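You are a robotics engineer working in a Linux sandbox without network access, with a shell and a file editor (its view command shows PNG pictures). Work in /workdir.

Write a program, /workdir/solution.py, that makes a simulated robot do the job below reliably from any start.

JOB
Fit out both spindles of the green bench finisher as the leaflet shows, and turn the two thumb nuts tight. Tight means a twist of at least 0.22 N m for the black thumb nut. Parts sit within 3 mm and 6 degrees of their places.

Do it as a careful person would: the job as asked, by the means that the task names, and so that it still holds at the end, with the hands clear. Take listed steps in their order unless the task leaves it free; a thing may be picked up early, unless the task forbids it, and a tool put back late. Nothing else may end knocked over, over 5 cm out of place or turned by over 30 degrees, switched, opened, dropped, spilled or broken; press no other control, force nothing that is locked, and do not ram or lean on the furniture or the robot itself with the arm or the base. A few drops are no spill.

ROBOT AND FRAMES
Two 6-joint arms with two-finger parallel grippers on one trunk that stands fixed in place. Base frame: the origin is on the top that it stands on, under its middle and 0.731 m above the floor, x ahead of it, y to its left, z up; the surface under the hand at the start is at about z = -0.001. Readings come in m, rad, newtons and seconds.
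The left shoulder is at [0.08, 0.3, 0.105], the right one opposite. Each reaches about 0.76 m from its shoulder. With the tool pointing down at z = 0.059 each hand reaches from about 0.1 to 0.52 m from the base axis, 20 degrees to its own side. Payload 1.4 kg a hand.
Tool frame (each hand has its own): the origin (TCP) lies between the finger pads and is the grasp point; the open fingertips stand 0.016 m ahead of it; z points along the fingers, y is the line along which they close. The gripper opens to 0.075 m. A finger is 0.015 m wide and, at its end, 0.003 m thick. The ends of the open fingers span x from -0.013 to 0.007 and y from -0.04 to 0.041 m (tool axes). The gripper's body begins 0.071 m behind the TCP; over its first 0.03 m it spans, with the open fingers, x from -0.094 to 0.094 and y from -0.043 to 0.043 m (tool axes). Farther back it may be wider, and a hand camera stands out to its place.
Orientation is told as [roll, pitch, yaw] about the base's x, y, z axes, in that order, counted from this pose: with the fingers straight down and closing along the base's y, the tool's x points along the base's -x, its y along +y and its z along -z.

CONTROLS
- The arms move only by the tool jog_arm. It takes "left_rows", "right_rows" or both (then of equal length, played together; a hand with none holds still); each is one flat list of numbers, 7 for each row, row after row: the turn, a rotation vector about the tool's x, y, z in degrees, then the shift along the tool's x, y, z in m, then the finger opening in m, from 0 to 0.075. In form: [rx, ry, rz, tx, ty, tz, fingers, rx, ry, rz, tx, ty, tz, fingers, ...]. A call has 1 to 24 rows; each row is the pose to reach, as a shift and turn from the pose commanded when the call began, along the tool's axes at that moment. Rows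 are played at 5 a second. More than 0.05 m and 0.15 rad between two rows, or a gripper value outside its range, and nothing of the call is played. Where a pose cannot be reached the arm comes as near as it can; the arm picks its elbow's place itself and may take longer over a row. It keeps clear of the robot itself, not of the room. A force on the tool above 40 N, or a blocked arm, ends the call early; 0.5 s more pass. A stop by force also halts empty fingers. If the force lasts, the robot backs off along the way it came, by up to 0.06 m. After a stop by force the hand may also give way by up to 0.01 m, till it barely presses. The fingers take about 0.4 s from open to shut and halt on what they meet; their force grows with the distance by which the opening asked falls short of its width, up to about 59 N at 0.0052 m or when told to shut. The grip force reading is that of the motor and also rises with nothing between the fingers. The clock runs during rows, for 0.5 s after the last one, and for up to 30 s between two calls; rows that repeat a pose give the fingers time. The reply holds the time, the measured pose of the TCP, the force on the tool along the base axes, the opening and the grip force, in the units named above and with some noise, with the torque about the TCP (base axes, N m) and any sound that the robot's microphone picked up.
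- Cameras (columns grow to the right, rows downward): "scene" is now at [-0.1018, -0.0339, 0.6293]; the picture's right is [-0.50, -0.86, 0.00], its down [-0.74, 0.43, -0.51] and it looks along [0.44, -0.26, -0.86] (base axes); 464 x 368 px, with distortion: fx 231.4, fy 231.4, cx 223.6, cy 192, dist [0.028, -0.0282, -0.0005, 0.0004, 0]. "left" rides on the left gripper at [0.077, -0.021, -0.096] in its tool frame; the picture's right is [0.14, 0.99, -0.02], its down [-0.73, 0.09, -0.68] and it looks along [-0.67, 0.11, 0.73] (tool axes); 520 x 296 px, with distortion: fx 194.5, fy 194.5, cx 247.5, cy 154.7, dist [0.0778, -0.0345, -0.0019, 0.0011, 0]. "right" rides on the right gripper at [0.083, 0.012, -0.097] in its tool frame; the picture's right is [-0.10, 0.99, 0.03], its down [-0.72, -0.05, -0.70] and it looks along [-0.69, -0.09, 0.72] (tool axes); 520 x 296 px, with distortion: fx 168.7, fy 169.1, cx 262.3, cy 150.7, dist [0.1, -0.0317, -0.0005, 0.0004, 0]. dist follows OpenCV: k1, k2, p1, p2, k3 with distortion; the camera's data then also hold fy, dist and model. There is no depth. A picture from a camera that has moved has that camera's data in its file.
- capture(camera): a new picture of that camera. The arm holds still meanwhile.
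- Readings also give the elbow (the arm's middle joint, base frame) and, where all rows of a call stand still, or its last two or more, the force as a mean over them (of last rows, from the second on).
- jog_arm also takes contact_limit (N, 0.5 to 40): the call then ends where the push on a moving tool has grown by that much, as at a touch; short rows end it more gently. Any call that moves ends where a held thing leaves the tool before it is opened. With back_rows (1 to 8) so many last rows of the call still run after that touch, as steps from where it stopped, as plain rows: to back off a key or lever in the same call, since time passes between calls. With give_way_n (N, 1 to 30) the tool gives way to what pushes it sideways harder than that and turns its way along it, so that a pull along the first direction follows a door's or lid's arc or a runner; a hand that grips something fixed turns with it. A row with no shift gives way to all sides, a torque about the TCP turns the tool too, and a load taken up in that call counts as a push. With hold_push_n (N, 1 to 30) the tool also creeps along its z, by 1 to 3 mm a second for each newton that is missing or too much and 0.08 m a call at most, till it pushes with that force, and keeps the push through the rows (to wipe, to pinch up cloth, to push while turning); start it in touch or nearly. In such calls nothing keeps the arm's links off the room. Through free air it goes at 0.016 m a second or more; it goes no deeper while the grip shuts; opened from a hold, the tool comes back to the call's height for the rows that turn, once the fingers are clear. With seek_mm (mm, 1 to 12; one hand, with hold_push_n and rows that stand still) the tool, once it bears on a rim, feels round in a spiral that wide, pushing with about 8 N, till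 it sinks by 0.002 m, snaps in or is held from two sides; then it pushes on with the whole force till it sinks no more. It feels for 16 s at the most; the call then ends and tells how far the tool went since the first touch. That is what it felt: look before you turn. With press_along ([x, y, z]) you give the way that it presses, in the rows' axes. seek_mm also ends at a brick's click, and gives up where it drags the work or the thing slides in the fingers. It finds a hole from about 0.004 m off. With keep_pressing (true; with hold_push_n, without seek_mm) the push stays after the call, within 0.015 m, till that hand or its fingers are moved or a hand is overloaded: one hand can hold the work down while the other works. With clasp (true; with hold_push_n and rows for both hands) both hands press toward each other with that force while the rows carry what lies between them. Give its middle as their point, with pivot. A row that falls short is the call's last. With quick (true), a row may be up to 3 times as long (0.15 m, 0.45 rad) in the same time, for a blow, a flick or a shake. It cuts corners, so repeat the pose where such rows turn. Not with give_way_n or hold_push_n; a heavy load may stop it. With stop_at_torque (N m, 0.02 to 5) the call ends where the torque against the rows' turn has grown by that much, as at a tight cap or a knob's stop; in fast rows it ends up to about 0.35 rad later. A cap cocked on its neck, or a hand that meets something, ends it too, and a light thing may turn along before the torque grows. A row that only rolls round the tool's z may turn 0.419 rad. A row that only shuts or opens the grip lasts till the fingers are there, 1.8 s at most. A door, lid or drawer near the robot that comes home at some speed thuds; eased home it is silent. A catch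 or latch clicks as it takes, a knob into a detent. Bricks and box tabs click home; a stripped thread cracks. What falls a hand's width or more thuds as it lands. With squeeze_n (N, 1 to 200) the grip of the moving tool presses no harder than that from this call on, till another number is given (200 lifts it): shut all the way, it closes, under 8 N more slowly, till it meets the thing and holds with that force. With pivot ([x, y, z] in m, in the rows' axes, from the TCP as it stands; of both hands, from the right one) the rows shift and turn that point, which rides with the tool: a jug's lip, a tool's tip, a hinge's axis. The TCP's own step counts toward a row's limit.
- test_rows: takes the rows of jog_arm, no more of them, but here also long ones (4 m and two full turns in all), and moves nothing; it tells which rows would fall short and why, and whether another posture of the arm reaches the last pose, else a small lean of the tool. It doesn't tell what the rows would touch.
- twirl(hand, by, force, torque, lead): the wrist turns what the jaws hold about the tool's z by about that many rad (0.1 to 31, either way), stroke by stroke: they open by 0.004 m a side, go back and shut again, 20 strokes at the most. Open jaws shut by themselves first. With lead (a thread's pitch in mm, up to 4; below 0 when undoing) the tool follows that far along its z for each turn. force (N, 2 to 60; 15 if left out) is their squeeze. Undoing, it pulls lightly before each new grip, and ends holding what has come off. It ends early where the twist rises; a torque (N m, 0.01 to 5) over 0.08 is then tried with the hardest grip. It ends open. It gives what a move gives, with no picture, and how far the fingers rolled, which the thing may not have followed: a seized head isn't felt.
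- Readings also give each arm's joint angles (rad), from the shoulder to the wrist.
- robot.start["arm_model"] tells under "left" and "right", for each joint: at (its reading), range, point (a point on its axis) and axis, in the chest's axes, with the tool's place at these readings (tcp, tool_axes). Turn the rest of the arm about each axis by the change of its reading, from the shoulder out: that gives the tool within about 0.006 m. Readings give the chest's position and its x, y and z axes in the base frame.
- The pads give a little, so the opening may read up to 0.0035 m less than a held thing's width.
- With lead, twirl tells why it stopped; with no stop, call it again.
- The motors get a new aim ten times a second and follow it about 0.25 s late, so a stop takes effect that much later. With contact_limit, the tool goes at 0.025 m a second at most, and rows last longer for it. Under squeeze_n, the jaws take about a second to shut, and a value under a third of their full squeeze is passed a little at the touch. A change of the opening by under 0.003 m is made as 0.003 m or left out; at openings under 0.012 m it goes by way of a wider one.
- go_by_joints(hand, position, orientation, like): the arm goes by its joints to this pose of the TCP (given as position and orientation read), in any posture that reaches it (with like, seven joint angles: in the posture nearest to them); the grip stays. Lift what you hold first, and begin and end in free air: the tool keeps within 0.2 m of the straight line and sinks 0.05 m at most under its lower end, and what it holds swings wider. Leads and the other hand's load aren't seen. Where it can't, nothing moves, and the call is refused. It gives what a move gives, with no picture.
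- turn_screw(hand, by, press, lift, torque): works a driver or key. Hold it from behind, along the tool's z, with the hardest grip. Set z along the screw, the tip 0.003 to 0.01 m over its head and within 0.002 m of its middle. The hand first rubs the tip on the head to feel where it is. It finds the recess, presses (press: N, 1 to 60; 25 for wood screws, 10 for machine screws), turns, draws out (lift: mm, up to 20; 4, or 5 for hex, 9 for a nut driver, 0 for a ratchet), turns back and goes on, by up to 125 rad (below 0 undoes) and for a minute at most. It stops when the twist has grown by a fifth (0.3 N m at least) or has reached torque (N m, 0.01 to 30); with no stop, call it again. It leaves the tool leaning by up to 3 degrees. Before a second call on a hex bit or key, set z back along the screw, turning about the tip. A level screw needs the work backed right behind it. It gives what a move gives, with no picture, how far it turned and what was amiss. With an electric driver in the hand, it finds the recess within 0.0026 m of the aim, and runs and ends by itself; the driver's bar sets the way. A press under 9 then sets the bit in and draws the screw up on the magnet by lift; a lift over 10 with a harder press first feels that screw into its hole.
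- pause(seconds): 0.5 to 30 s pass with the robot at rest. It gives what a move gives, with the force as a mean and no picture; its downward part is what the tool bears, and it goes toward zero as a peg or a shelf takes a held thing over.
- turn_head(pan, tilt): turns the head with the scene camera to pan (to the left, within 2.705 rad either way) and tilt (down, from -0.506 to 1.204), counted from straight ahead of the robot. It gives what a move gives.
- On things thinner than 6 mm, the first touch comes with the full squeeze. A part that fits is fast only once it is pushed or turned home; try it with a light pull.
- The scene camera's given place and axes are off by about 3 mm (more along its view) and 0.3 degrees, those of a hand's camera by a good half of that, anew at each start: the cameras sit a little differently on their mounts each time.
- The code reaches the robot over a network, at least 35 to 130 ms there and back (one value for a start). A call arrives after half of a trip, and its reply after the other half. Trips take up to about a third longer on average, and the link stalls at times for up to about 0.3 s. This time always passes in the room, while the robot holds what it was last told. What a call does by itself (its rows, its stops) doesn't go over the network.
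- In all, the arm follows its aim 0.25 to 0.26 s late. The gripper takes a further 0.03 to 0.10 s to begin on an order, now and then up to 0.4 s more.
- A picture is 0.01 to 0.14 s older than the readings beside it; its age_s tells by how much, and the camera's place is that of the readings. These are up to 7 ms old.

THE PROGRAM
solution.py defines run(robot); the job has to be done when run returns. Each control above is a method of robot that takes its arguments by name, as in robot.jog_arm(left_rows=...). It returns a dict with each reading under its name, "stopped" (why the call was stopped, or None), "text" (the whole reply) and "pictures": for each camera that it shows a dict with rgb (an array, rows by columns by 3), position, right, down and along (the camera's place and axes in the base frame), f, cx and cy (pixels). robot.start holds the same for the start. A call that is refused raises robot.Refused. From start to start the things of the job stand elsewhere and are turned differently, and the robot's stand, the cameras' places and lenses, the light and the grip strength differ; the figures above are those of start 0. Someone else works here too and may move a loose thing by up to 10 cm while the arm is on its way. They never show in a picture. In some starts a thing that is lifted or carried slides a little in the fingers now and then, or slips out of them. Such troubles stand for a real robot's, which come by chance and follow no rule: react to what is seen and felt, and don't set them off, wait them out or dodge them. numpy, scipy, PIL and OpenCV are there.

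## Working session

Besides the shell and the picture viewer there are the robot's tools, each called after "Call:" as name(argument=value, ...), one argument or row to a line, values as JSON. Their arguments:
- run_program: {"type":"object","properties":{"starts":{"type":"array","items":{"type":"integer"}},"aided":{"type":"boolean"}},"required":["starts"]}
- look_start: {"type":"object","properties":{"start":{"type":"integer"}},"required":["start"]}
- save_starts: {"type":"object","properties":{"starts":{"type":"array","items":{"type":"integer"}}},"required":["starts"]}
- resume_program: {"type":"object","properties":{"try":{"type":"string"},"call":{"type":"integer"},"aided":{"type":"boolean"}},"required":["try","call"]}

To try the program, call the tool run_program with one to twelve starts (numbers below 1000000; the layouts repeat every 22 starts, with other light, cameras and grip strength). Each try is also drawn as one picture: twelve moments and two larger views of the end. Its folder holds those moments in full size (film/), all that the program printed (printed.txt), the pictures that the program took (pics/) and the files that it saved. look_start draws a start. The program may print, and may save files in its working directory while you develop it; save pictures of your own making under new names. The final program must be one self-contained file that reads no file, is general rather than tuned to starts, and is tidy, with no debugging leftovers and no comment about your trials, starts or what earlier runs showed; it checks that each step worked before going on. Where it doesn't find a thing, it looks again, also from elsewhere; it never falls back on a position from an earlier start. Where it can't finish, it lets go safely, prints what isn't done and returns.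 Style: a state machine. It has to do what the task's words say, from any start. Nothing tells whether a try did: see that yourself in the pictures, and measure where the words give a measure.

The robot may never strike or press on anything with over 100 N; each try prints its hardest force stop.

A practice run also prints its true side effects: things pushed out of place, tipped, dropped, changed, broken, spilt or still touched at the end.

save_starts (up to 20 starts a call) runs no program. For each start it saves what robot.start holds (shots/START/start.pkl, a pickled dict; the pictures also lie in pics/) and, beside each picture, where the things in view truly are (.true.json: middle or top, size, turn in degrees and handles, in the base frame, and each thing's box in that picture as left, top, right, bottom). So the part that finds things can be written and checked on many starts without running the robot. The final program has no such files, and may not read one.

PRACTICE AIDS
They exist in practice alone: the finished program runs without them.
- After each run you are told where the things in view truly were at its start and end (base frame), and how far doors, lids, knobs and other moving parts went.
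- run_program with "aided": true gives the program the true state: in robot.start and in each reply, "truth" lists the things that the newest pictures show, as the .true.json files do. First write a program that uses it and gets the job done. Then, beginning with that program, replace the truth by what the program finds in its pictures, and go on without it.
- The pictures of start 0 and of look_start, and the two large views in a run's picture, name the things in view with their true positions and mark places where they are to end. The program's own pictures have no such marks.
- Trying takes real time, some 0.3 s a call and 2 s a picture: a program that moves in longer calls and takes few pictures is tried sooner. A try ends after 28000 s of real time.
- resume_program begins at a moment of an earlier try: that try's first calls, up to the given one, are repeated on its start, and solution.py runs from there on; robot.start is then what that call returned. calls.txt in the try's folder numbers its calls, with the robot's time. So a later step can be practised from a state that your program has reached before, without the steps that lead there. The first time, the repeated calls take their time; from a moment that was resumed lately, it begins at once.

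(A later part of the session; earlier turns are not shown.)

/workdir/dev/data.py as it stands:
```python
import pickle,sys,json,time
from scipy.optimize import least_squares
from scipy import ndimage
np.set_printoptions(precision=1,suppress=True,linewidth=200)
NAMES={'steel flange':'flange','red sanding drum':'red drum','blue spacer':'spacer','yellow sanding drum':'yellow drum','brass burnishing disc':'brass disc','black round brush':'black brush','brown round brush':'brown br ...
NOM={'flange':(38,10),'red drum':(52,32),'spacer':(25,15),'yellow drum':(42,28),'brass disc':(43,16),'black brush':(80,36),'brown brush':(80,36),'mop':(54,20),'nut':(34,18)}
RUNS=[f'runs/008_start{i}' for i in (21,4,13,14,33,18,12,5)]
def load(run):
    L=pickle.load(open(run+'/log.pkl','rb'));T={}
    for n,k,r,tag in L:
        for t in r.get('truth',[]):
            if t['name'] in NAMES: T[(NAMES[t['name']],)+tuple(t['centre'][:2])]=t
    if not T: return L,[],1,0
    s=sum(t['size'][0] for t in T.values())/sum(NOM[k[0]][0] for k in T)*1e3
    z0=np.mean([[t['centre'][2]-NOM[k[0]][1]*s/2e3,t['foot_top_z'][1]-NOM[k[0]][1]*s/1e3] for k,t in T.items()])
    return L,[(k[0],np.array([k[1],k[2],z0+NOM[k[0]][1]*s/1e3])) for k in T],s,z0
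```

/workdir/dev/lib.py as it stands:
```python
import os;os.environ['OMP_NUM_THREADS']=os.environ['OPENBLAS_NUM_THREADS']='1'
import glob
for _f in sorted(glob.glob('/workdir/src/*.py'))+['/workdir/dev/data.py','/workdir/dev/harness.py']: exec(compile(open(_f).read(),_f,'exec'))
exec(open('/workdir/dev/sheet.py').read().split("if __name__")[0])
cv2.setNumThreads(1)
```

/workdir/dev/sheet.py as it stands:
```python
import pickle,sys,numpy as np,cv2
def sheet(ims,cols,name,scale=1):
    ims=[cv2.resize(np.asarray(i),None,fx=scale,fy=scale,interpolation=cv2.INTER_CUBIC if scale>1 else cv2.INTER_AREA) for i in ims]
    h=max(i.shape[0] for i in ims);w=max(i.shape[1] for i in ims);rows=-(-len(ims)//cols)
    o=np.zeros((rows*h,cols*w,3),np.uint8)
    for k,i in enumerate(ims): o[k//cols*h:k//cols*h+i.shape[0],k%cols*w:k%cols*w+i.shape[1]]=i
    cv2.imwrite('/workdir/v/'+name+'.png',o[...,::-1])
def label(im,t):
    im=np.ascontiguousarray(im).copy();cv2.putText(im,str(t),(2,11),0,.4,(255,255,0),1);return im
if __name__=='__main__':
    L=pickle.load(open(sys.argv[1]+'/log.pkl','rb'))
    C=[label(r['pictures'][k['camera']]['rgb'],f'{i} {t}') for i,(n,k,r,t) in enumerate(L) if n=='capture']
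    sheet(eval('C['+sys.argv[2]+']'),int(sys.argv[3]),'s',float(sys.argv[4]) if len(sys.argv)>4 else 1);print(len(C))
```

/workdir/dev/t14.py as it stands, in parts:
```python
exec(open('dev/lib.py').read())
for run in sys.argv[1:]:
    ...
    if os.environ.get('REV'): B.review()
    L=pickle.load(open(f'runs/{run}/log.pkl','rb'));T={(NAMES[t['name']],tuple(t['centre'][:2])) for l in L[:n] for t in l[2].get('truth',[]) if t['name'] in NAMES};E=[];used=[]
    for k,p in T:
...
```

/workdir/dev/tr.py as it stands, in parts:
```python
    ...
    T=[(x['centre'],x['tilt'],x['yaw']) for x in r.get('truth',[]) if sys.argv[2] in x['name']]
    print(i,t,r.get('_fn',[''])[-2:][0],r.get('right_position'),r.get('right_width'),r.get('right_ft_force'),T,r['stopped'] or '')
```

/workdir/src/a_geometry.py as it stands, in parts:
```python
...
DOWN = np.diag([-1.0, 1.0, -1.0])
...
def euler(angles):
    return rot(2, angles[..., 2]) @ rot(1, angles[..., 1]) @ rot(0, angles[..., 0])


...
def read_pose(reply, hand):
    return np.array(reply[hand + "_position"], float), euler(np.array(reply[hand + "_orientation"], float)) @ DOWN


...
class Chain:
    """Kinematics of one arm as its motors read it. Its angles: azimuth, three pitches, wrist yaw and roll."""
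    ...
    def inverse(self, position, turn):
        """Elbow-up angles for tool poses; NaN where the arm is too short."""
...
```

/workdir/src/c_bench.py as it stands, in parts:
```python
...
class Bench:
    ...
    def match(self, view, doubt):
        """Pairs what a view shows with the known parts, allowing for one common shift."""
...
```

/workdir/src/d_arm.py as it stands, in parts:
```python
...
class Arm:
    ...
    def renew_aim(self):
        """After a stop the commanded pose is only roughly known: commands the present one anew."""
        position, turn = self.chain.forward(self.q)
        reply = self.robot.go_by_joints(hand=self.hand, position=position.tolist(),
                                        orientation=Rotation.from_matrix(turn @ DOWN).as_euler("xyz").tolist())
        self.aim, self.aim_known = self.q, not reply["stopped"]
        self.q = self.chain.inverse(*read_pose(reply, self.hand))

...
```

View /workdir/runs/021_start0/film.png

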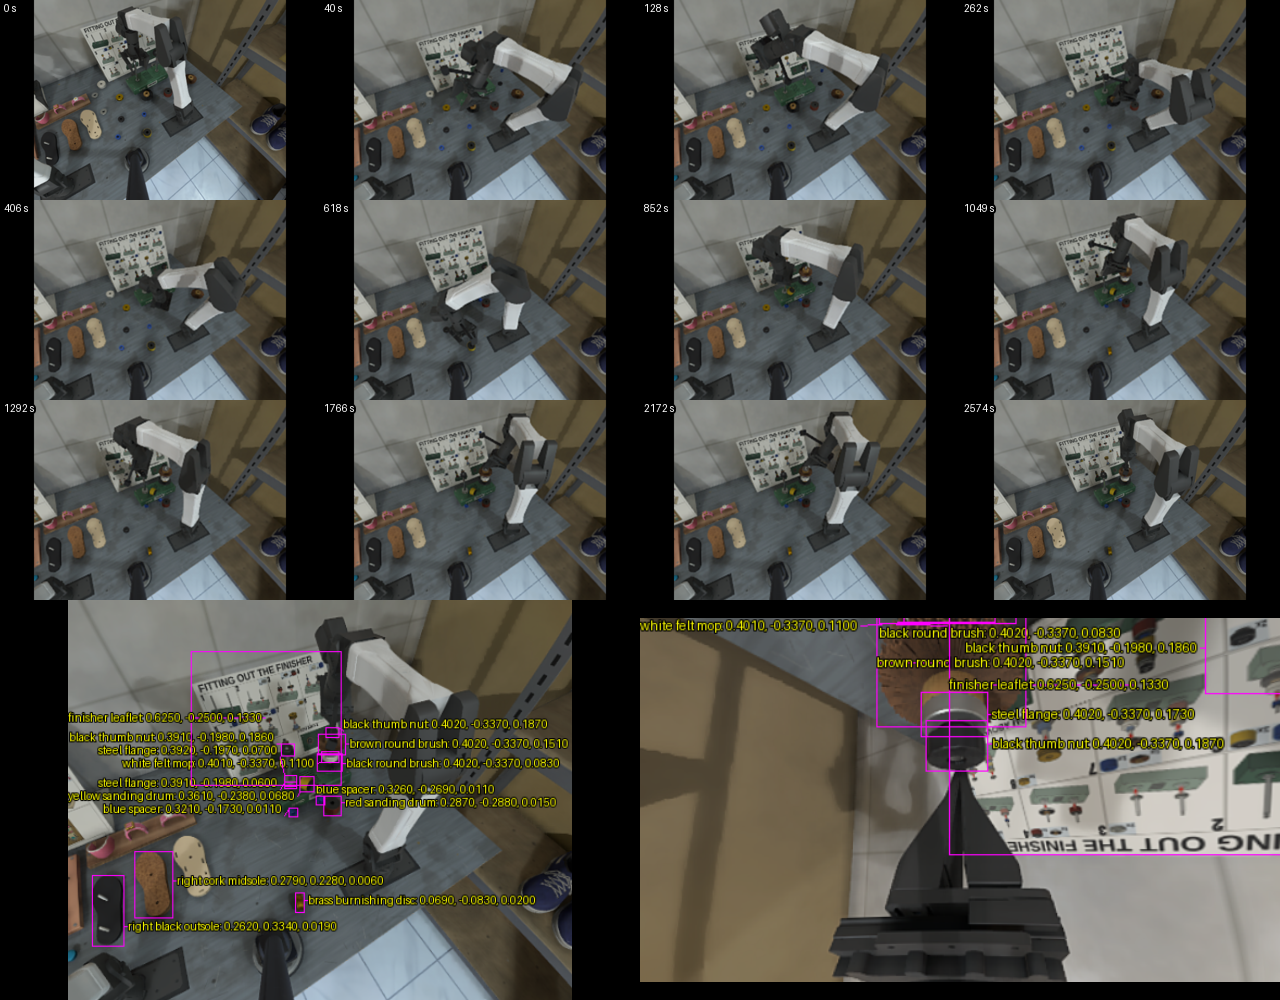

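```bash
cd /workdir && cat dev/tr.py; cat > dev/t17.py <<'EOF'
exec(open('dev/lib.py').read())
run=sys.argv[1];a,b=map(int,sys.argv[2:4])
L=pickle.load(open(f'runs/{run}/log.pkl','rb'));C={h:Chain(L[0][2],h) for h in('right','left')};off=int(sys.argv[4]) if len(sys.argv)>4 else 0
cmd={h:read_pose(L[0][2],h) for h in C}
for n,(f,k,r,tag) in enumerate(L):
    n+=off
    h='left' if 'left_rows' in k or k.get('hand')=='left' else 'right'
    if f=='jog_arm':
        rows=np.array(k[h+'_rows']).reshape(-1,7);p,R=cmd[h];cmd[h]=(p+R@rows[-1,3:6],R@Rotation.from_rotvec(rows[-1,:3],degrees=True).as_matrix())
        if r['stopped']: cmd[h]=read_pose(r,h)
    if f=='go_by_joints': cmd[h]=(np.array(k['position']),euler(np.array(k['orientation']))@DOWN)
    if a<=n<=b:
        if h+'_position' not in r: print(n,f);continue
        q=C[h].inverse(*read_pose(r,h));t=r['text'].split('clock')[0].replace('\n',' ')
        print(n,'/'.join(r['_fn'][1:-2]),len(rows),'p',(np.array(r[h+'_position'])*1e3).round().astype(int),'q',(q*100).round().astype(int),'lag',((C[h].inverse(*cmd[h])-q)*1e3).round().astype(int),'F',np.round(r[h+'_ft_force']).astype(int),'w',round(r[h+'_width']*1e3,1),t[:int(os.environ.get('W',200))] if len(t)>40 else '')
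EOF
python dev/t17.py 021_start0 164 190
```

```text
import pickle,sys
L=pickle.load(open('/workdir/runs/'+sys.argv[1]+'/log.pkl','rb'))
for i,(n,k,r,t) in eval('list(enumerate(L))['+sys.argv[3]+']'):
    T=[(x['centre'],x['tilt'],x['yaw']) for x in r.get('truth',[]) if sys.argv[2] in x['name']]
    print(i,t,r.get('_fn',[''])[-2:][0],r.get('right_position'),r.get('right_width'),r.get('right_ft_force'),T,r['stopped'] or '')
164 back_out/follow 11 p [ 392 -336  250] q [-42   1 122 171 -40 196] lag [ -1  21 -25  22  15   5] F [-4  2 -6] w 48.1 
165 capture
166 travel/follow 24 p [ 270 -278  167] q [ -7 -24 163 158 -10  49] lag [  7 -18  17 -22  19 -29] F [ 4 -1  3] w 74.9 
167 travel/follow 24 p [ 231 -321  113] q [  28  -49  203  145   19 -100] lag [  3 -19  17 -23  20 -36] F [ 3 -1  1] w 74.9 
168 travel/follow 15 p [ 244 -314   91] q [  48  -64  227  138   36 -186] lag [  4 -10  20 -26  22 -42] F [2 0 3] w 74.9 
169 capture
170 pick/follow 6 p [ 245 -315   85] q [  48  -60  227  137   36 -187] lag [  -5   14  122 -142   20  -40] F [-1 -1  3] w 63.2 
171 settle/nudge 2 p [ 247 -314   85] q [  48  -62  229  134   36 -188] lag [  -4    1  122 -141   19  -42] F [1 2 3] w 63.2 
172 settle/nudge 2 p [ 246 -313   82] q [  48  -61  229  134   36 -189] lag [  -1   23  117 -143   19  -39] F [ 0 -1  3] w 63.2 
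173 settle/nudge 2 p [ 246 -313   81] q [  48  -61  230  133   36 -189] lag [  -7   28  115 -141   17  -35] F [0 0 3] w 63.2 
174 settle/nudge 2 p [ 245 -314   80] q [  48  -61  230  134   36 -189] lag [  -7   31  114 -143   18  -36] F [-1  0  3] w 63.2 
175 settle/nudge 2 p [ 245 -314   80] q [  48  -61  230  134   36 -189] lag [  -7   30  114 -143   19  -35] F [-1  0  2] w 63.2 
176 pick/follow 6 p [ 243 -315   44] q [  48  -57  243  118   36 -186] lag [  -9   62  110 -172   19  -11] F [0 0 2] w 63.2 
177 settle/nudge 2 p [ 239 -317   36] q [  48  -54  244  116   36 -186] lag [  -9   66  111 -179   21  -32] F [-1  1  1] w 63.2 
178 settle/nudge 2 p [ 239 -317   34] q [  48  -53  244  116   36 -188] lag [  -9   62  113 -178   21  -36] F [-2  2  2] w 63.2 
179 settle/nudge 2 p [ 239 -317   34] q [  48  -53  245  116   36 -188] lag [  -8   63  113 -178   21  -35] F [-2  2  3] w 63.2 
180 settle/nudge 2 p [ 239 -317   34] q [  48  -53  245  116   36 -188] lag [  -8   63  113 -178   21  -35] F [-2  2  3] w 63.2 
181 settle/nudge 2 p [ 239 -317   34] q [  48  -53  245  116   36 -188] lag [  -8   63  113 -178   21  -35] F [-2  2  2] w 63.2 
182 drive/pick 3 p [ 240 -316   34] q [  48  -53  245  115   36 -188] lag [  -8   65  110 -170   19  -34] F [1 4 4] w 48.9 
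183 back_out/follow 6 p [ 246 -315  116] q [  47  -63  216  147   36 -189] lag [  1 -18  88 -77  17 -21] F [ 0  3 -3] w 48.9 
184 travel/follow 20 p [ 349 -248  233] q [  50  -10  135  175   33 -195] lag [ 107  238 -267   20  -11  -28] F [-3 -3 -5] w 48.9 
185 capture
186 settle/nudge 2 p [ 348 -249  233] q [  50  -10  136  175   33 -195] lag [ 103  228 -220  -26  -12  -30] F [ 0 -1  2] w 48.9 
187 settle/nudge 2 p [ 349 -248  231] q [  50  -10  137  174   33 -195] lag [ 101  229 -229  -21  -13  -30] F [1 0 2] w 48.9 
188 settle/nudge 2 p [ 349 -248  231] q [  50  -10  136  174   33 -194] lag [ 101  228 -227  -22  -13  -32] F [2 0 3] w 48.9 
189 settle/nudge 2 p [ 349 -248  231] q [  50  -10  136  175   33 -194] lag [ 102  225 -224  -26  -12  -42] F [0 0 1] w 48.9 
190 settle/nudge 2 p [ 349 -249  231] q [  50  -10  136  175   33 -194] lag [ 103  226 -224  -26  -12  -42] F [-1  0  0] w 48.9 
```

```bash
cd /workdir && python - <<'EOF'
import pickle,glob,re,collections
L=pickle.load(open('runs/021_start0/log.pkl','rb'))
for n in (168,170,176): print(n,L[n][2]['text'][:1500],[k for k in L[n][2] if 'right' not in k and 'left' not in k]);print()
EOF
```

```text
168 clock: 325.9
left_position: [0.2398, 0.3547, 0.2603]
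left_orientation: [0.007, -0.508, 0.29]
left_ft_force: [1.8, 0.1, 4.7]
left_wrist_torque: [-0.12, 0.08, -0.02]
left_width: 0.0749
left_grip_force: 0.1
left_joint angles: [-0.288, -0.449, 0.0, 1.63, 1.452, 1.58, 0.002]
left_elbow: [-0.0308, 0.2729, 0.3429]
right_position: [0.2437, -0.3143, 0.0907]
right_orientation: [-0.031, 0.381, 2.314]
right_ft_force: [1.9, -0.2, 3.1]
right_wrist_torque: [0.06, 0.09, -0.03]
right_width: 0.0749
right_grip_force: 0.1
right_joint angles: [0.48, -0.637, 0.0, 2.508, 1.136, 1.929, -1.864]
right_elbow: [-0.062, -0.3631, 0.317]
right joints allow a turn about the tool's z of: [4.363, 0.0]
chest position: [-0.0001, 0.0, 0.1049]
chest axes: [[1.0, 0.0, 0.0], [0.0, 1.0, 0.0], [0.0, 0.0, 1.0]]
head pan, tilt: [-0.45, 0.948] ['stopped', 'text', 'clock', 'chest position', 'chest axes', 'head pan, tilt', 'truth', 'pictures', '_fn']

170 clock: 327.3
left_position: [0.2398, 0.3547, 0.2603]
left_orientation: [0.007, -0.508, 0.29]
left_ft_force: [2.0, -0.7, 4.4]
left_wrist_torque: [-0.13, 0.1, -0.02]
left_width: 0.0749
left_grip_force: 0.0
left_joint angles: [-0.288, -0.449, 0.0, 1.63, 1.452, 1.58, 0.002]
left_elbow: [-0.0308, 0.2729, 0.3429]
right_position: [0.2449, -0.3149, 0.0854]
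right_orientation: [0.004, 0.375, 2.326]
right_ft_force: [-1.3, -0.7, 2.7]
right_wrist_torque: [0.08, 0.09, -0.02]
right_width: 0.0632
right_grip_force: 0.0
right_joint angles: [0.475, -0.6, 0.0, 2.512, 1.124, 1.932, -1.871]
right_elbow: [-0.0551, -0.359, 0.3229]
right hand out of reach, approached as far as the arm can: row 2 (row 2: the arm would meet the robot's body; short by 0.005 m and 0.0 rad)
right joints allow a turn about the tool's z of: [4.363, 0.0]
chest position: [-0.0001, 0.0, 0.1049]
chest axes: [[1.0, 0.0, 0.0], [0.0, 1.0, 0.0], [0.0, 0.0, 1.0]]
head pan, tilt: [-0.45, 0.948] ['stopped', 'text', 'clock', 'chest position', 'chest axes', 'head pan, tilt', 'truth', 'pictures', '_fn']

176 clock: 334.0
left_position: [0.2398, 0.3547, 0.2603]
left_orientation: [0.007, -0.508, 0.29]
left_ft_force: [2.5, -0.8, 4.2]
left_wrist_torque: [-0.1, 0.06, -0.03]
left_width: 0.0749
left_grip_force: 0.0
left_joint angles: [-0.288, -0.449, 0.0, 1.63, 1.452, 1.58, 0.002]
left_elbow: [-0.0308, 0.2729, 0.3429]
right_position: [0.2429, -0.3153, 0.0439]
right_orientation: [-0.002, 0.377, 2.321]
right_ft_force: [-0.1, -0.1, 2.5]
right_wrist_torque: [0.02, 0.12, 0.04]
right_width: 0.0632
right_grip_force: 0.1
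right_joint angles: [0.482, -0.567, 0.0, 2.667, 0.935, 1.934, -1.859]
right_elbow: [-0.0479, -0.3572, 0.3281]
right joints allow a turn about the tool's z of: [1.745, -0.175]
chest position: [-0.0001, 0.0, 0.1049]
chest axes: [[1.0, 0.0, 0.0], [0.0, 1.0, 0.0], [0.0, 0.0, 1.0]]
head pan, tilt: [-0.45, 0.948] ['stopped', 'text', 'clock', 'chest position', 'chest axes', 'head pan, tilt', 'truth', 'pictures', '_fn']
```

```bash
cd /workdir && cat > dev/t18.py <<'EOF'
import pickle,glob,re,collections,sys
for run in sorted(glob.glob('runs/'+sys.argv[1]+'*')):
    try: L=pickle.load(open(run+'/log.pkl','rb'))
    except Exception: continue
    D=collections.defaultdict(list)
    for n,l in enumerate(L):
        for t in l[2].get('text','').split('\n'):
            if t and not re.match(r'clock|left_|right_|chest|head pan|(right|left) joints allow|.*picture|.*\.png',t): D[re.sub(r'[-\d.]+','#',t)[:150]].append(n)
    print(run)
    for k,v in D.items(): print('   ',k,len(v),v[:10])
EOF
python dev/t18.py 021; grep -v stroke runs/021_start12/out.txt | cut -c1-150 | head -130
```

```text
runs/021_start0
    taken 84 [6, 8, 10, 12, 14, 16, 18, 20, 22, 25]
    right hand out of reach, approached as far as the arm can: row # (row #: the arm would meet the robot's body; short by # m and # rad) 1 [170]
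    right hand out of reach, approached as far as the arm can: row # (row #: joint # at its end (# is at the shoulder); short by # m and # rad) 3 [184, 214, 216]
    stops so far: #, the hardest at # N 1400 [233, 234, 235, 237, 238, 239, 240, 241, 242, 243]
    stopped in row # (right hand): the force on the tool passed its limit at # N (the readings are from after the stop); the commanded pose is now the mea 1 [233]
    heard: thud 1 [665]
    stopped in row # (right hand): the held thing left the tool; the commanded pose is now the measured one 7 [811, 818, 1659, 1666, 1674, 1681, 1688]
runs/021_start12
    taken 68 [6, 9, 11, 13, 15, 17, 20, 23, 25, 27]
    stopped in row # (right hand): the held thing left the tool; the commanded pose is now the measured one 8 [593, 604, 611, 618, 625, 632, 639, 646]
runs/021_start21
    taken 96 [6, 8, 10, 12, 14, 16, 18, 20, 22, 25]
runs/021_start3
    taken 81 [6, 8, 10, 12, 14, 16, 18, 20, 22, 25]
@ 31 plan flange [555.  160.4] left 0.35 20.83
@ 45 plan flange [555.6 159.2] left 0.35 20.83
  spot 0.78 [-0.2 -0.1  0. ]
  grip 37.8 39.16 [1.1 1.2 0.7]
@ 62 plan flange [150.  85.] right -0.44 13.93
  spot 0.59 [-0.2  0.4 -0. ]
  grip 37.2 39.16 [ 0.9 -1.   0.8]
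  load 0.57 [0.6 0.  8.8] [-0.3 -2.2 10.6]
   try [0. 0. 0.] [-0.1  0.   0. ] [ 1.   0.3 -8.4] 17.94 ([375, -99, 199], 3, -68.0)
   stuck 49.65 42.06 ([375, -100, 165], 2, -68.0)
   on
@ 85 plan flange [  94.1 -138.3] right -0.41 12.48
  spot 0.85 [-0.1  0.4 -0. ]
  grip 38.1 39.16 [ 0.6 -0.5  0.3]
  load 0.49 [-0.5  0.   7.8] [-0.4 -1.5  7.8]
   try [0. 0. 0.] [-1.1 -0.6  0. ] [ 2.1  0.1 -7.9] 15.96 ([362, -246, 198], 4, -11.0)
   on
@ 111 plan black brush [ 488.1 -482.9] right 0.7 15.82
  spot 0.9 [0.8 5.6 0. ]
  grip 35.7 37.1 [-0.3 -0.1 -0.1]
@ 127 plan black brush [120.  85.] right -0.53 23.14
  spot 0.97 [ 0.2  0.2 -0. ]
  grip 35.7 37.1 [1.1 0.1 0.6]
  load 0.86 [ 1.6 -0.   6. ] [ 1.9 -2.1  6.2]
   try [0. 0. 0.] [ 0.4 -0.4  0. ] [ 1.5 -0.8 -9.6] 18.87 ([362, -250, 209], 3, -70.0)
   on
@ 154 plan red drum [ 194.8 -333.8] right -0.44 5.95
  spot 0.91 [-0.4  0.3 -0. ]
  grip 51.2 53.57 [-1.2  1.5 -0.5]
  load 0.7 [  8.2   0.  -14. ] [  7.9  -1.5 -14.2]
   try [ 0.2 -0.6  0. ] [ 0.5 -0.4  0. ] [-0.9 -1.8 -1.2] 38.82 ([373, -100, 216], 3, 133.0)
   try [-0.6 -1.2 -1.2] [-1.  -1.1  0. ] [-1.2 -1.2 -1.4] 41.02 ([373, -100, 216], 3, 133.0)
   try [ 0.6 -1.8 -1.3] [ 0.5 -2.   0. ] [ 2.2 -1.1 -7.9] 18.89 ([376, -99, 209], 4, 133.0)
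   on
@ 190 plan mop [391.5  10.7] right -0.41 16.06
  spot 0.96 [ 0.  -0.6 -0. ]
  grip 49.3 55.55 [-1.1  1.  -0.9]
  load 0.66 [ 5.8  0.  -2.1] [ 4.3 -2.3  1.6]
   try [-1.1  0.6  0. ] [-1.5  0.4  0. ] [-0.2 -2.4 -2.8] 31.58 ([360, -250, 211], 4, -158.0)
   try [-0.3  1.  -2.8] [-0.3  1.3  0. ] [ 1.5  1.2 -9.1] 23.62 ([362, -247, 205], 4, -158.0)
   on
@ 221 plan spacer [229.8  66.7] right -0.44 19.1
  spot 0.85 [-0.1 -0.1  0. ]
  grip 23.9 25.73 [ 1.6 -0.  -0.9]
  load 0.7 [ 1.1 -0.   1.5] [ 1.4 -2.   1.7]
   try [ 0.3 -1.   0. ] [-0.3 -1.4  0. ] [ 1.6  0.1 -7.7] 17.66 ([376, -99, 199], 4, 177.0)
   on
@ 245 plan spacer [ 262.5 -337.6] right -0.41 20.39
  spot 0.9 [ 0.5 -0.   0. ]
  grip 23.2 25.72 [ 1.7 -0.5  1.6]
  load 0.59 [ 0.5 -0.   4. ] [-2.7 -2.2  6.9]
   try [-0.4 -0.3  0. ] [-0.1 -0.1  0. ] [ 1.6  0.6 -9.5] 12.65 ([362, -247, 201], 4, -19.0)
   on
@ 268 plan yellow drum [215.7 -64.2] right -0.41 20.39
  spot 0.94 [-0. -0.  0.]
  grip 40.3 43.21 [ 0.4 -0.9 -0. ]
  load 0.81 [ 6.4  0.  -9.8] [ 5.2 -2.5 -3.8]
   try [0. 0. 0.] [-0.6 -0.3  0. ] [ 1.5  0.4 -7.7] 19.06 ([377, -99, 210], 5, -109.0)
   stuck 79.56 72.48 ([375, -101, 145], 2, -109.0)
   on
@ 294 plan brown brush [ 251.6 -195.1] right -0.53 18.61
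  spot 0.97 [ 0.3 -0.3 -0. ]
  grip 35.7 37.03 [ 0.3 -0.2  0.7]
  load 0.74 [ 1.  -0.   5.8] [ 0.3 -3.2  7.8]
   try [0.  0.2 0. ] [0.4 0.2 0. ] [ 1.4 -0.2 -9.8] 12.73 ([363, -249, 210], 4, -143.0)
   on
@ 314 plan spacer [ 448.2 -200.4] right 0.15 14.12
  spot 0.7 [-0.1  0.6 -0. ]
  grip 23.2 25.72 [ 1.9 -1.7  1.4]
@ 327 plan spacer [ 240. -200.] right -0.41 20.12
  spot 0.86 [ 0.5 -0.   0. ]
  grip 24.2 25.72 [-1.4  0.6 -1. ]
  load 0.66 [2.4 0.  1.9] [ 4.4 -1.4  2.8]
   try [-0.4  0.2  0. ] [-0.8 -0.   0. ] [-1.   2.   0.3] 38.17 ([373, -99, 207], 1, -104.0)
   try [0.4 0.6 0.3] [ 0.5 -0.5  0. ] [ 3.7  0.3 -5.9] 21.43 ([377, -100, 201], 2, -105.0)
   stuck 46.95 19.02 ([375, -99, 190], 3, -107.0)
   on
@ 365 plan brass disc [429.4 162.4] left -0.1 10.0
TROUBLE 368 Trouble in pick: the brass disc is not where it was
@ 368 @ 374 plan brass disc [430.6 162.1] right 0.7 9.31
  spot 0.71 [-2.1 -2.1  0. ]
  grip 43.4 44.25 [ 1.5 -1.9  0.9]
@ 396 plan brass disc [285.  25.] right -0.41 20.39
  spot 0.9 [ 0.3 -0.3 -0. ]
  grip 43.4 44.25 [ 1.7 -0.  -0.2]
  load 0.83 [1.4 0.  1.3] [ 0.5 -1.5  0.9]
   try [ 0.2 -0.4  0. ] [ 1.1 -1.1  0. ] [ 3.4 -1.1 -6.6] 22.66 ([377, -100, 202], 2, 79.0)
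   on
@ 427 plan flange [ 411.8 -342.3] right -0.41 20.39
  spot 0.92 [ 0.4  0.4 -0. ]
  grip 37.8 39.09 [-0.8  0.7 -0.1]
  load 0.76 [-0.8  0.   7.2] [-1.2 -2.4  9.3]
   try [ 1.4 -1.8  0. ] [ 1.6 -2.1  0. ] [ 2.  -1.8 -8.2] 17.14 ([376, -102, 197], 4, -114.0)
   on
@ 447 plan flange [584.3  83.4] left 0.5 13.08
  spot 0.67 [-4.3  0.5  0. ]
  grip 37.2 39.09 [ 0.1 -2.1 -1.6]
@ 469 plan flange [285.  25.] right -0.41 20.39
  spot 0.82 [-0.1 -0.1 -0. ]
  grip 37.8 39.09 [-0.9 -0.1 -0.1]
  load 0.55 [ 0.8 -0.   7.9] [ 1.7 -1.4  8.2]
   try [-0.5  0.3  0. ] [-1.2 -0.1  0. ] [ 2.8 -0.  -8.1] 14.16 ([362, -247, 197], 3, 41.0)
   on
@ 493 plan thumb nut [ 278.4 -449.2] right -0.41 20.39
  spot 0.92 [-0.5  0.1  0. ]
  grip 33.2 34.98 [-0.1  0.6 -0.3]
  load 0.66 [ 3.4 -0.  -0.2] [ 3.3 -2.3 -0.2]
   try [ 5.  -0.9  0. ] [ 4.8 -1.5  0. ] [ 5.1  0.2 -0.6] 34.95 ([380, -100, 209], 2, -110.0)
   try [ 0.6 -0.6 -0.5] [ 0.  -1.2  0. ] [ 1.3  0.  -6.5] 22.6 ([376, -100, 202], 4, -110.0)
   on
TROUBLE 593 Trouble in run_nut_down: the right arm was stopped in row 19 (right hand): the held thing left the tool; the commanded pose is now the mea
TROUBLE 604 Trouble in run_nut_down: the right arm was stopped in row 15 (right hand): the held thing left the tool; the commanded pose is now the mea
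@ 607 TROUBLE 611 Trouble in run_nut_down: the right arm was stopped in row 15 (right hand): the held thing left the tool; the commanded pose is now t
@ 614 TROUBLE 618 Trouble in run_nut_down: the right arm was stopped in row 19 (right hand): the held thing left the tool; the commanded pose is now t
@ 621 TROUBLE 625 Trouble in run_nut_down: the right arm was stopped in row 15 (right hand): the held thing left the tool; the commanded pose is now t
@ 628 TROUBLE 632 Trouble in run_nut_down: the right arm was stopped in row 11 (right hand): the held thing left the tool; the commanded pose is now t
@ 635 TROUBLE 639 Trouble in run_nut_down: the right arm was stopped in row 16 (right hand): the held thing left the tool; the commanded pose is now t
@ 642 TROUBLE 646 Trouble in run_nut_down: the right arm was stopped in row 10 (right hand): the held thing left the tool; the commanded pose is now t
Traceback (most recent call last):
  File "solution.py", line 1735, in drive
    try: state=state()
               ~~~~~^^
  File "solution.py", line 1600, in run_nut_down
  File "solution.py", line 920, in follow
    self.command(self.leading([*path, path[-1]]), opening)
    ~~~~~~~~~~~~^^^^^^^^^^^^^^^^^^^^^^^^^^^^^^^^^^^^^^^^^^
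  File "solution.py", line 917, in command
    raise Trouble(f"the {self.hand} arm was {stopped}")
<run_path>.Trouble: the right arm was stopped in row 10 (right hand): the held thing left the tool; the commanded pose is now the measured one
```

```bash
cd /workdir && grep stroke runs/021_start12/out.txt | cut -c1-100 | head -30; W=60 python dev/t17.py 021_start12 588 612 | cut -c1-210; python dev/tr.py 021_start12 nut 588:612 | awk '{$4=$5=$6=$8=$9=$10="";print}' | cut -c1-120
```

```text
@ 524    stroke 7.0 34.1 ([375, -101, 199], 0, 128.0)
   stroke 10.0 34.1 ([375, -101, 198], 0, 6.0)
   stroke 11.0 34.1 ([375, -101, 198], 0, -116.0)
   stroke 10.0 34.1 ([375, -101, 197], 0, 122.0)
   stroke 13.0 34.1 ([375, -101, 197], 0, -1.0)
   stroke 10.0 34.1 ([375, -101, 196], 0, -124.0)
   stroke 11.0 33.5 ([375, -101, 196], 0, 112.0)
   stroke 8.0 33.5 ([375, -101, 195], 0, -11.0)
   stroke 11.0 33.5 ([375, -101, 194], 0, -133.0)
   stroke 7.0 33.5 ([375, -101, 194], 0, 106.0)
   stroke 10.0 33.2 ([375, -101, 193], 0, -15.0)
   stroke 11.0 33.5 ([375, -101, 193], 0, -136.0)
   stroke 9.0 33.5 ([375, -101, 192], 0, 104.0)
   stroke 9.0 33.5 ([375, -101, 192], 0, -16.0)
   stroke 8.0 33.5 ([375, -101, 191], 0, -137.0)
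@ 596    stroke 5.0 25.4 ([375, -101, 191], 0, -164.0)
    arm.follow(self.at_nut(stroke, (stroke - stroke[0]) * NUT_PITCH / (2 * np.pi)))
588 run_nut_down/follow 19 p [373 -97 207] q [ 70  29  94 167  51 112] lag [  5  20 -25  41  13  26] F [-3 -5  0] w 33.5 
589 drive/run_nut_down 3 p [374 -97 207] q [ 70  29  94 167  52 113] lag [  6  21 -26  42  11  20] F [0 0 0] w 49.3 
590 run_nut_down/follow 20 p [ 376 -102  206] q [  44   29   93  169  -51 -115] lag [ -7  24 -32  28 -20 -18] F [-6 -2 -5] w 49.3 
591 settle/nudge 2 p [ 376 -102  210] q [  44   30   91  170  -51 -116] lag [ -7  23 -25  16 -16 -10] F [-8 -1 -6] w 49.3 
592 run_nut_down/grip_nut 3 p [ 378 -101  211] q [  44   30   91  170  -51 -116] lag [ -7  20 -20  16 -17  -8] F [-3  0  1] w 33.5 
593 run_nut_down/follow 20 p [ 388 -106  218] q [ 68  26  96 161  57 107] lag [0 0 0 0 0 0] F [ 0 -1  1] w 0.0 
594 run/drive 20 p [ 388 -107  218] q [ 68  25  96 160  57 107] lag [ 2  1 -1  1  1  2] F [0 0 0] w 0.0 
595 drive/recover 3 p [ 388 -106  218] q [ 68  26  96 161  57 107] lag [1 0 0 0 0 1] F [2 0 0] w 49.9 
596 back_out/follow 11 p [ 374 -101  246] q [ 57  12 102 144   0  -1] lag [ -9  26 -38  38 -20 -15] F [-5 -1 -6] w 49.9 
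597 travel/follow 2 p [ 373 -102  246] q [ 57  12 102 144   0  -1] lag [-10  27 -39  35 -20 -15] F [-5 -3 -6] w 49.9 
598 run_nut_down/follow 14 p [ 377 -101  208] q [  44   30   92  169  -51 -115] lag [ -8  21 -23  28 -16 -21] F [-7  0 -6] w 49.9 
599 run_nut_down/grip_nut 3 p [ 378 -101  208] q [  44   30   92  169  -51 -116] lag [ -8  21 -22  26 -17 -11] F [-7 -2  0] w 33.2 
600 run_nut_down/follow 20 p [ 385 -104  212] q [ 69  29  93 166  57 114] lag [ 17  17 -16  57 -41  10] F [ 0 -4  0] w 25.4 
601 drive/run_nut_down 3 p [ 376 -102  210] q [ 70  29  93 169  54 114] lag [  8  15 -12  22 -17   9] F [-1 -3 -2] w 49.0 
602 run_nut_down/follow 19 p [ 377 -101  207] q [  44   30   92  169  -51 -115] lag [ -8  21 -25  28 -17 -21] F [-8 -1 -6] w 49.0 
603 run_nut_down/grip_nut 3 p [ 378 -101  207] q [  43   30   92  170  -51 -116] lag [ -6  16 -18  21 -15  -7] F [-9 -2  0] w 33.2 
604 run_nut_down/follow 19 p [ 390 -102  218] q [ 64  12 115 133  36  56] lag [0 0 0 0 0 0] F [0 1 0] w 0.0 
605 run/drive 19 p [ 391 -102  218] q [ 64  12 115 133  37  56] lag [ 1 -1  1 -1 -2 -2] F [0 1 0] w 0.0 
606 drive/recover 3 p [ 391 -102  218] q [ 64  12 115 133  37  56] lag [ 1  0  0  0 -3 -1] F [ 0 -1  1] w 50.2 
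607 back_out/follow 8 p [ 374 -101  247] q [ 57  13 100 145   0  -2] lag [ -8  15 -21  25 -19  -8] F [-6 -2 -6] w 50.2 
608 travel/follow 2 p [ 373 -101  248] q [ 57  13 100 146   0  -1] lag [ -8 -24 -18  19 -17  14] F [ 0  0 -4] w 50.2 
609 run_nut_down/follow 14 p [ 377 -102  207] q [  43   29   93  168  -51 -115] lag [ -6  25 -33  34 -18 -22] F [-7 -2 -5] w 50.2 
610 run_nut_down/grip_nut 3 p [ 378 -101  208] q [  43   30   92  170  -52 -116] lag [ -5  17 -16  19 -13  -6] F [-8 -1  0] w 33.2 
611 run_nut_down/follow 19 p [ 390 -100  218] q [ 64  12 116 132  35  53] lag [0 0 0 0 0 0] F [1 0 0] w 0.0 
612 run/drive 19 p [ 391 -100  218] q [ 64  12 115 132  35  53] lag [ 2 -1  1 -1  0  0] F [0 0 0] w 0.0 
588 run_nut_down command    0.0335    [([0.297, 0.174, 0.003], 0, -57.0), ([0.375, -0.101, 0.191], 0, -137.0)]
589 run_nut_down grip    0.0493    [([0.297, 0.174, 0.003], 0, -57.0), ([0.375, -0.101, 0.191], 0, -137.0)]
590 run_nut_down command    0.0493    [([0.297, 0.174, 0.003], 0, -57.0), ([0.375, -0.101, 0.191], 0, -137.0)]
591 run_nut_down command    0.0493    [([0.297, 0.174, 0.003], 0, -57.0), ([0.375, -0.101, 0.191], 0, -137.0)]
592 run_nut_down grip    0.0335    [([0.297, 0.174, 0.003], 0, -57.0), ([0.375, -0.101, 0.191], 0, -137.0)]
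593 run_nut_down command    0.0    [([0.297, 0.174, 0.003], 0, -57.0), ([0.375, -0.101, 0.191], 0, -162.0)] stopped in r
594 recover recover    0.0    [([0.297, 0.174, 0.003], 0, -57.0), ([0.375, -0.101, 0.191], 0, -162.0)]
595 recover grip    0.0499    [([0.297, 0.174, 0.003], 0, -57.0), ([0.375, -0.101, 0.191], 0, -162.0)]
596 recover command    0.0499    [([0.297, 0.174, 0.003], 0, -57.0), ([0.375, -0.101, 0.191], 0, -162.0)]
597 run_nut_down command    0.0499    [([0.297, 0.174, 0.003], 0, -57.0), ([0.375, -0.101, 0.191], 0, -162.0)]
598 run_nut_down command    0.0499    [([0.297, 0.174, 0.003], 0, -57.0), ([0.375, -0.101, 0.191], 0, -162.0)]
599 run_nut_down grip    0.0332    [([0.297, 0.174, 0.003], 0, -57.0), ([0.375, -0.101, 0.191], 0, -162.0)]
600 run_nut_down command    0.0254    [([0.297, 0.174, 0.003], 0, -57.0), ([0.375, -0.101, 0.191], 0, -164.0)]
601 run_nut_down grip    0.049    [([0.297, 0.174, 0.003], 0, -57.0), ([0.375, -0.101, 0.191], 0, -164.0)]
602 run_nut_down command    0.049    [([0.297, 0.174, 0.003], 0, -57.0), ([0.375, -0.101, 0.191], 0, -164.0)]
603 run_nut_down grip    0.0332    [([0.297, 0.174, 0.003], 0, -57.0), ([0.375, -0.101, 0.191], 0, -163.0)]
604 run_nut_down command    0.0    [([0.297, 0.174, 0.003], 0, -57.0), ([0.375, -0.101, 0.191], 0, -164.0)] stopped in r
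605 recover recover    0.0    [([0.297, 0.174, 0.003], 0, -57.0), ([0.375, -0.101, 0.191], 0, -164.0)]
606 recover grip    0.0502    [([0.297, 0.174, 0.003], 0, -57.0), ([0.375, -0.101, 0.191], 0, -164.0)]
607 recover command    0.0502    [([0.297, 0.174, 0.003], 0, -57.0), ([0.375, -0.101, 0.191], 0, -164.0)]
608 run_nut_down command    0.0502    [([0.297, 0.174, 0.003], 0, -57.0), ([0.375, -0.101, 0.191], 0, -164.0)]
609 run_nut_down command    0.0502    [([0.297, 0.174, 0.003], 0, -57.0), ([0.375, -0.101, 0.191], 0, -164.0)]
610 run_nut_down grip    0.0332    [([0.297, 0.174, 0.003], 0, -57.0), ([0.375, -0.101, 0.191], 0, -164.0)]
611 run_nut_down command    0.0    [([0.297, 0.174, 0.003], 0, -57.0), ([0.375, -0.101, 0.191], 0, -164.0)] stopped in r
```

```bash
cd /workdir && awk '/@ 837/{f=1} f' runs/021_start0/out.txt | cut -c1-110 | awk 'NR<16 || (NR>56 && NR<70) || NR>100' | head -70
```

```text
@ 837 plan thumb nut [223.4 -13.3] right -0.38 21.52
  spot 0.91 [ 0.4  0.3 -0. ]
  grip 31.7 33.19 [1.  1.6 1. ]
  load 0.66 [ 1.3 -0.   1.3] [ 1.9 -1.6  1.6]
   try [ 0.9 -2.5  0. ] [ 0.1 -2.8  0. ] [ 1.2  1.6 -6.9] 16.04 ([402, -337, 196], 4, -130.0)
   try [-2.4  0.6 -7.3] [-0.6  0.6  0. ] [-1.1  0.9 -7.8] 45.71 ([402, -337, 196], 4, -130.0)
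   try [-2.6  0.6 -7.6] [-1.4  0.2  0. ] [-1.9  0.4 -8.1] 42.03 ([402, -337, 196], 0, -129.0)
   try [-3.   0.8 -7.8] [-1.7  0.4  0. ] [-2.2  0.6 -8.1] 46.79 ([402, -337, 196], 0, -129.0)
   try [-3.2  0.8 -8. ] [-1.6  0.2  0. ] [-2.1  0.3 -8.3] 43.39 ([402, -337, 196], 0, -130.0)
  load 0.51 [ 1.9 -1.6  1.6] [ 0.7 -1.5  3.2]
   try [-3.2  1.  -8.1] [-2.1  0.5  0. ] [-2.5  1.5 -9.5] 45.59 ([402, -337, 196], 0, -130.0)
   try [-3.4  1.2 -8.1] [-2.4  1.2  0. ] [-2.5  1.3 -9.7] 42.91 ([402, -337, 196], 0, -130.0)
   try [-3.6  0.  -8.3] [-2.9  0.7  0. ] [ -2.6   0.6 -10.2] 41.12 ([402, -337, 196], 0, -130.0)
   try [-3.4 -0.8 -9.5] [-2.4  0.   0. ] [ -2.7   0.1 -10.2] 45.83 ([402, -337, 196], 0, -130.0)
   try [-4.2  0.2 -9.7] [-2.5 -0.3  0. ] [ -2.9  -0.1 -10.1] 47.39 ([402, -337, 196], 0, -130.0)
   try [-4.4  1.2 -5.2] [0.3 1.9 0. ] [-0.1  2.2 -5. ] 49.61 ([402, -337, 196], 0, -128.0)
TROUBLE 1224 Trouble in thread: the thumb nut does not go onto its spindle
@ 1235 plan thumb nut [ 405. -470.] right -0.38 21.52
  spot 0.71 [ 0.4 -0.2 -0. ]
  grip 32.0 33.19 [ 6.2 -6.   2.5]
  load 0.71 [-1.  -0.   1.6] [-0.  -1.3  2. ]
   try [ 0.6 -4.4  0. ] [ 0.4 -4.2  0. ] [ 1.  -2.5  0.2] 43.1 ([402, -340, 203], 4, -127.0)
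   try [-2.7 -1.3  0.3] [-3.1 -1.4  0. ] [-3.3 -0.8  0.4] 47.54 ([398, -340, 204], 5, -127.0)
   try [-1.7 -1.1  0.4] [-1.7 -1.2  0. ] [-1.4 -0.7  0.3] 45.49 ([399, -340, 204], 4, -127.0)
   try [-2.7 -2.7  0.3] [-3.1 -3.1  0. ] [-3.1 -3.1  0.4] 45.74 ([397, -342, 204], 4, -127.0)
   try [-2.9  0.1  0.3] [-2.  -0.5  0. ] [-0.2  1.2  0.4] 40.97 ([401, -338, 204], 5, -127.0)
  load 0.69 [-0.  -1.3  2. ] [-0.6 -0.9  1.7]
   try [-3.9 -0.3  0.4] [-4.4 -0.4  0. ] [-3.5 -0.4  0.3] 46.0 ([398, -339, 204], 5, -127.0)
   try [-5.7 -4.1 -0.4] [-5.2 -3.8  0. ] [-5.  -3.3 -0.5] 48.93 ([396, -341, 204], 4, -125.0)
   try [ 1.5 -1.1 -0.5] [ 1.8 -0.3  0. ] [-0.3  0.6 -0.7] 44.49 ([401, -338, 204], 4, -125.0)
   try [-2.3 -5.1 -0.7] [-2.1 -4.4  0. ] [-1.9 -4.6 -0.9] 44.18 ([399, -342, 204], 3, -125.0)
  load 0.62 [-0.7 -1.4  1.7] [-0.8 -1.4  1.6]
   try [-5.9  1.5 -0.9] [-5.8  1.7  0. ] [-6.5  2.6 -0.1] 50.45 ([395, -335, 204], 5, -125.0)
   try [-3.5 -0.9 -0.7] [-3.8 -1.3  0. ] [-2.4 -0.2 -0.6] 38.88 ([399, -338, 204], 4, -125.0)
   try [-3.5  0.9 -0.6] [-3.4  0.5  0. ] [-3.1  1.9 -0.5] 40.51 ([398, -337, 204], 5, -125.0)
   try [-2.9  3.1 -0.6] [-2.9  2.9  0. ] [-0.9  4.6 -0.6] 40.61 ([400, -334, 204], 5, -125.0)
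   try [-6.7 -3.3 -0.6] [-4.8 -0.8  0. ] [-5.  -0.8 -0.9] 42.73 ([397, -338, 204], 5, -125.0)
  load 0.67 [-0.8 -1.4  1.6] [-0.4 -1.4  1.8]
   try [-6.7 -3.3 -0.6] [-7.  -3.4  0. ] [-6.9 -1.6 -0.3] 41.67 ([394, -341, 204], 5, -125.0)
   try [-1.7 -2.7 -0.6] [-2.  -2.4  0. ] [ 0.7  0.1 -0.8] 34.26 ([402, -338, 203], 4, -125.0)
   try [ 1.7 -1.9 -0.6] [ 1.6 -2.3  0. ] [ 1.4 -2.2 -0.8] 41.89 ([402, -340, 203], 4, -125.0)
   try [ 0.7  1.9 -0.8] [-0.2  2.2  0. ] [ 1.2  5.  -0.5] 41.89 ([402, -335, 204], 5, -125.0)
   try [-2.1 -5.9 -0.8] [ 0.8 -1.1  0. ] [ 1.  -1.3 -8.1] 25.35 ([402, -337, 196], 5, -123.0)
   on
@ 1582    stroke 10.0 32.2 ([402, -337, 195], 0, 115.0)
   stroke 9.0 32.2 ([402, -337, 195], 0, -7.0)
   stroke 12.0 32.0 ([402, -337, 194], 0, -132.0)
   stroke 13.0 32.0 ([402, -337, 194], 0, 106.0)
   stroke 11.0 31.7 ([402, -337, 193], 0, -17.0)
   stroke 14.0 31.7 ([402, -337, 193], 0, -139.0)
   stroke 10.0 31.5 ([402, -337, 192], 0, 99.0)
   stroke 11.0 31.5 ([402, -337, 192], 0, -23.0)
   stroke 8.0 31.5 ([402, -337, 191], 0, -144.0)
   stroke 14.0 31.7 ([402, -337, 191], 0, 94.0)
   stroke 10.0 31.7 ([402, -337, 190], 0, -28.0)
   stroke 10.0 31.7 ([402, -337, 190], 0, -149.0)
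   stroke 10.0 32.0 ([402, -337, 189], 0, 90.0)
   stroke 13.0 32.0 ([402, -337, 189], 0, -31.0)
   stroke 10.0 32.0 ([402, -337, 188], 0, -152.0)
   stroke 7.0 32.0 ([402, -337, 188], 0, 86.0)
   stroke 15.0 32.0 ([402, -337, 187], 0, -36.0)
   stroke 8.0 21.3 ([402, -337, 187], 0, -99.0)
TROUBLE 1659 Trouble in run_nut_down: the right arm was stopped in row 12 (right hand): the held thing left th
@ 1662 TROUBLE 1666 Trouble in run_nut_down: the right arm was stopped in row 13 (right hand): the held thing 
@ 1669 TROUBLE 1674 Trouble in run_nut_down: the right arm was stopped in row 13 (right hand): the held thing 
@ 1677 TROUBLE 1681 Trouble in run_nut_down: the right arm was stopped in row 14 (right hand): the held thing 
@ 1684 TROUBLE 1688 Trouble in run_nut_down: the right arm was stopped in row 13 (right hand): the held thing 
Traceback (most recent call last):
  File "solution.py", line 1735, in drive
    try: state=state()
```

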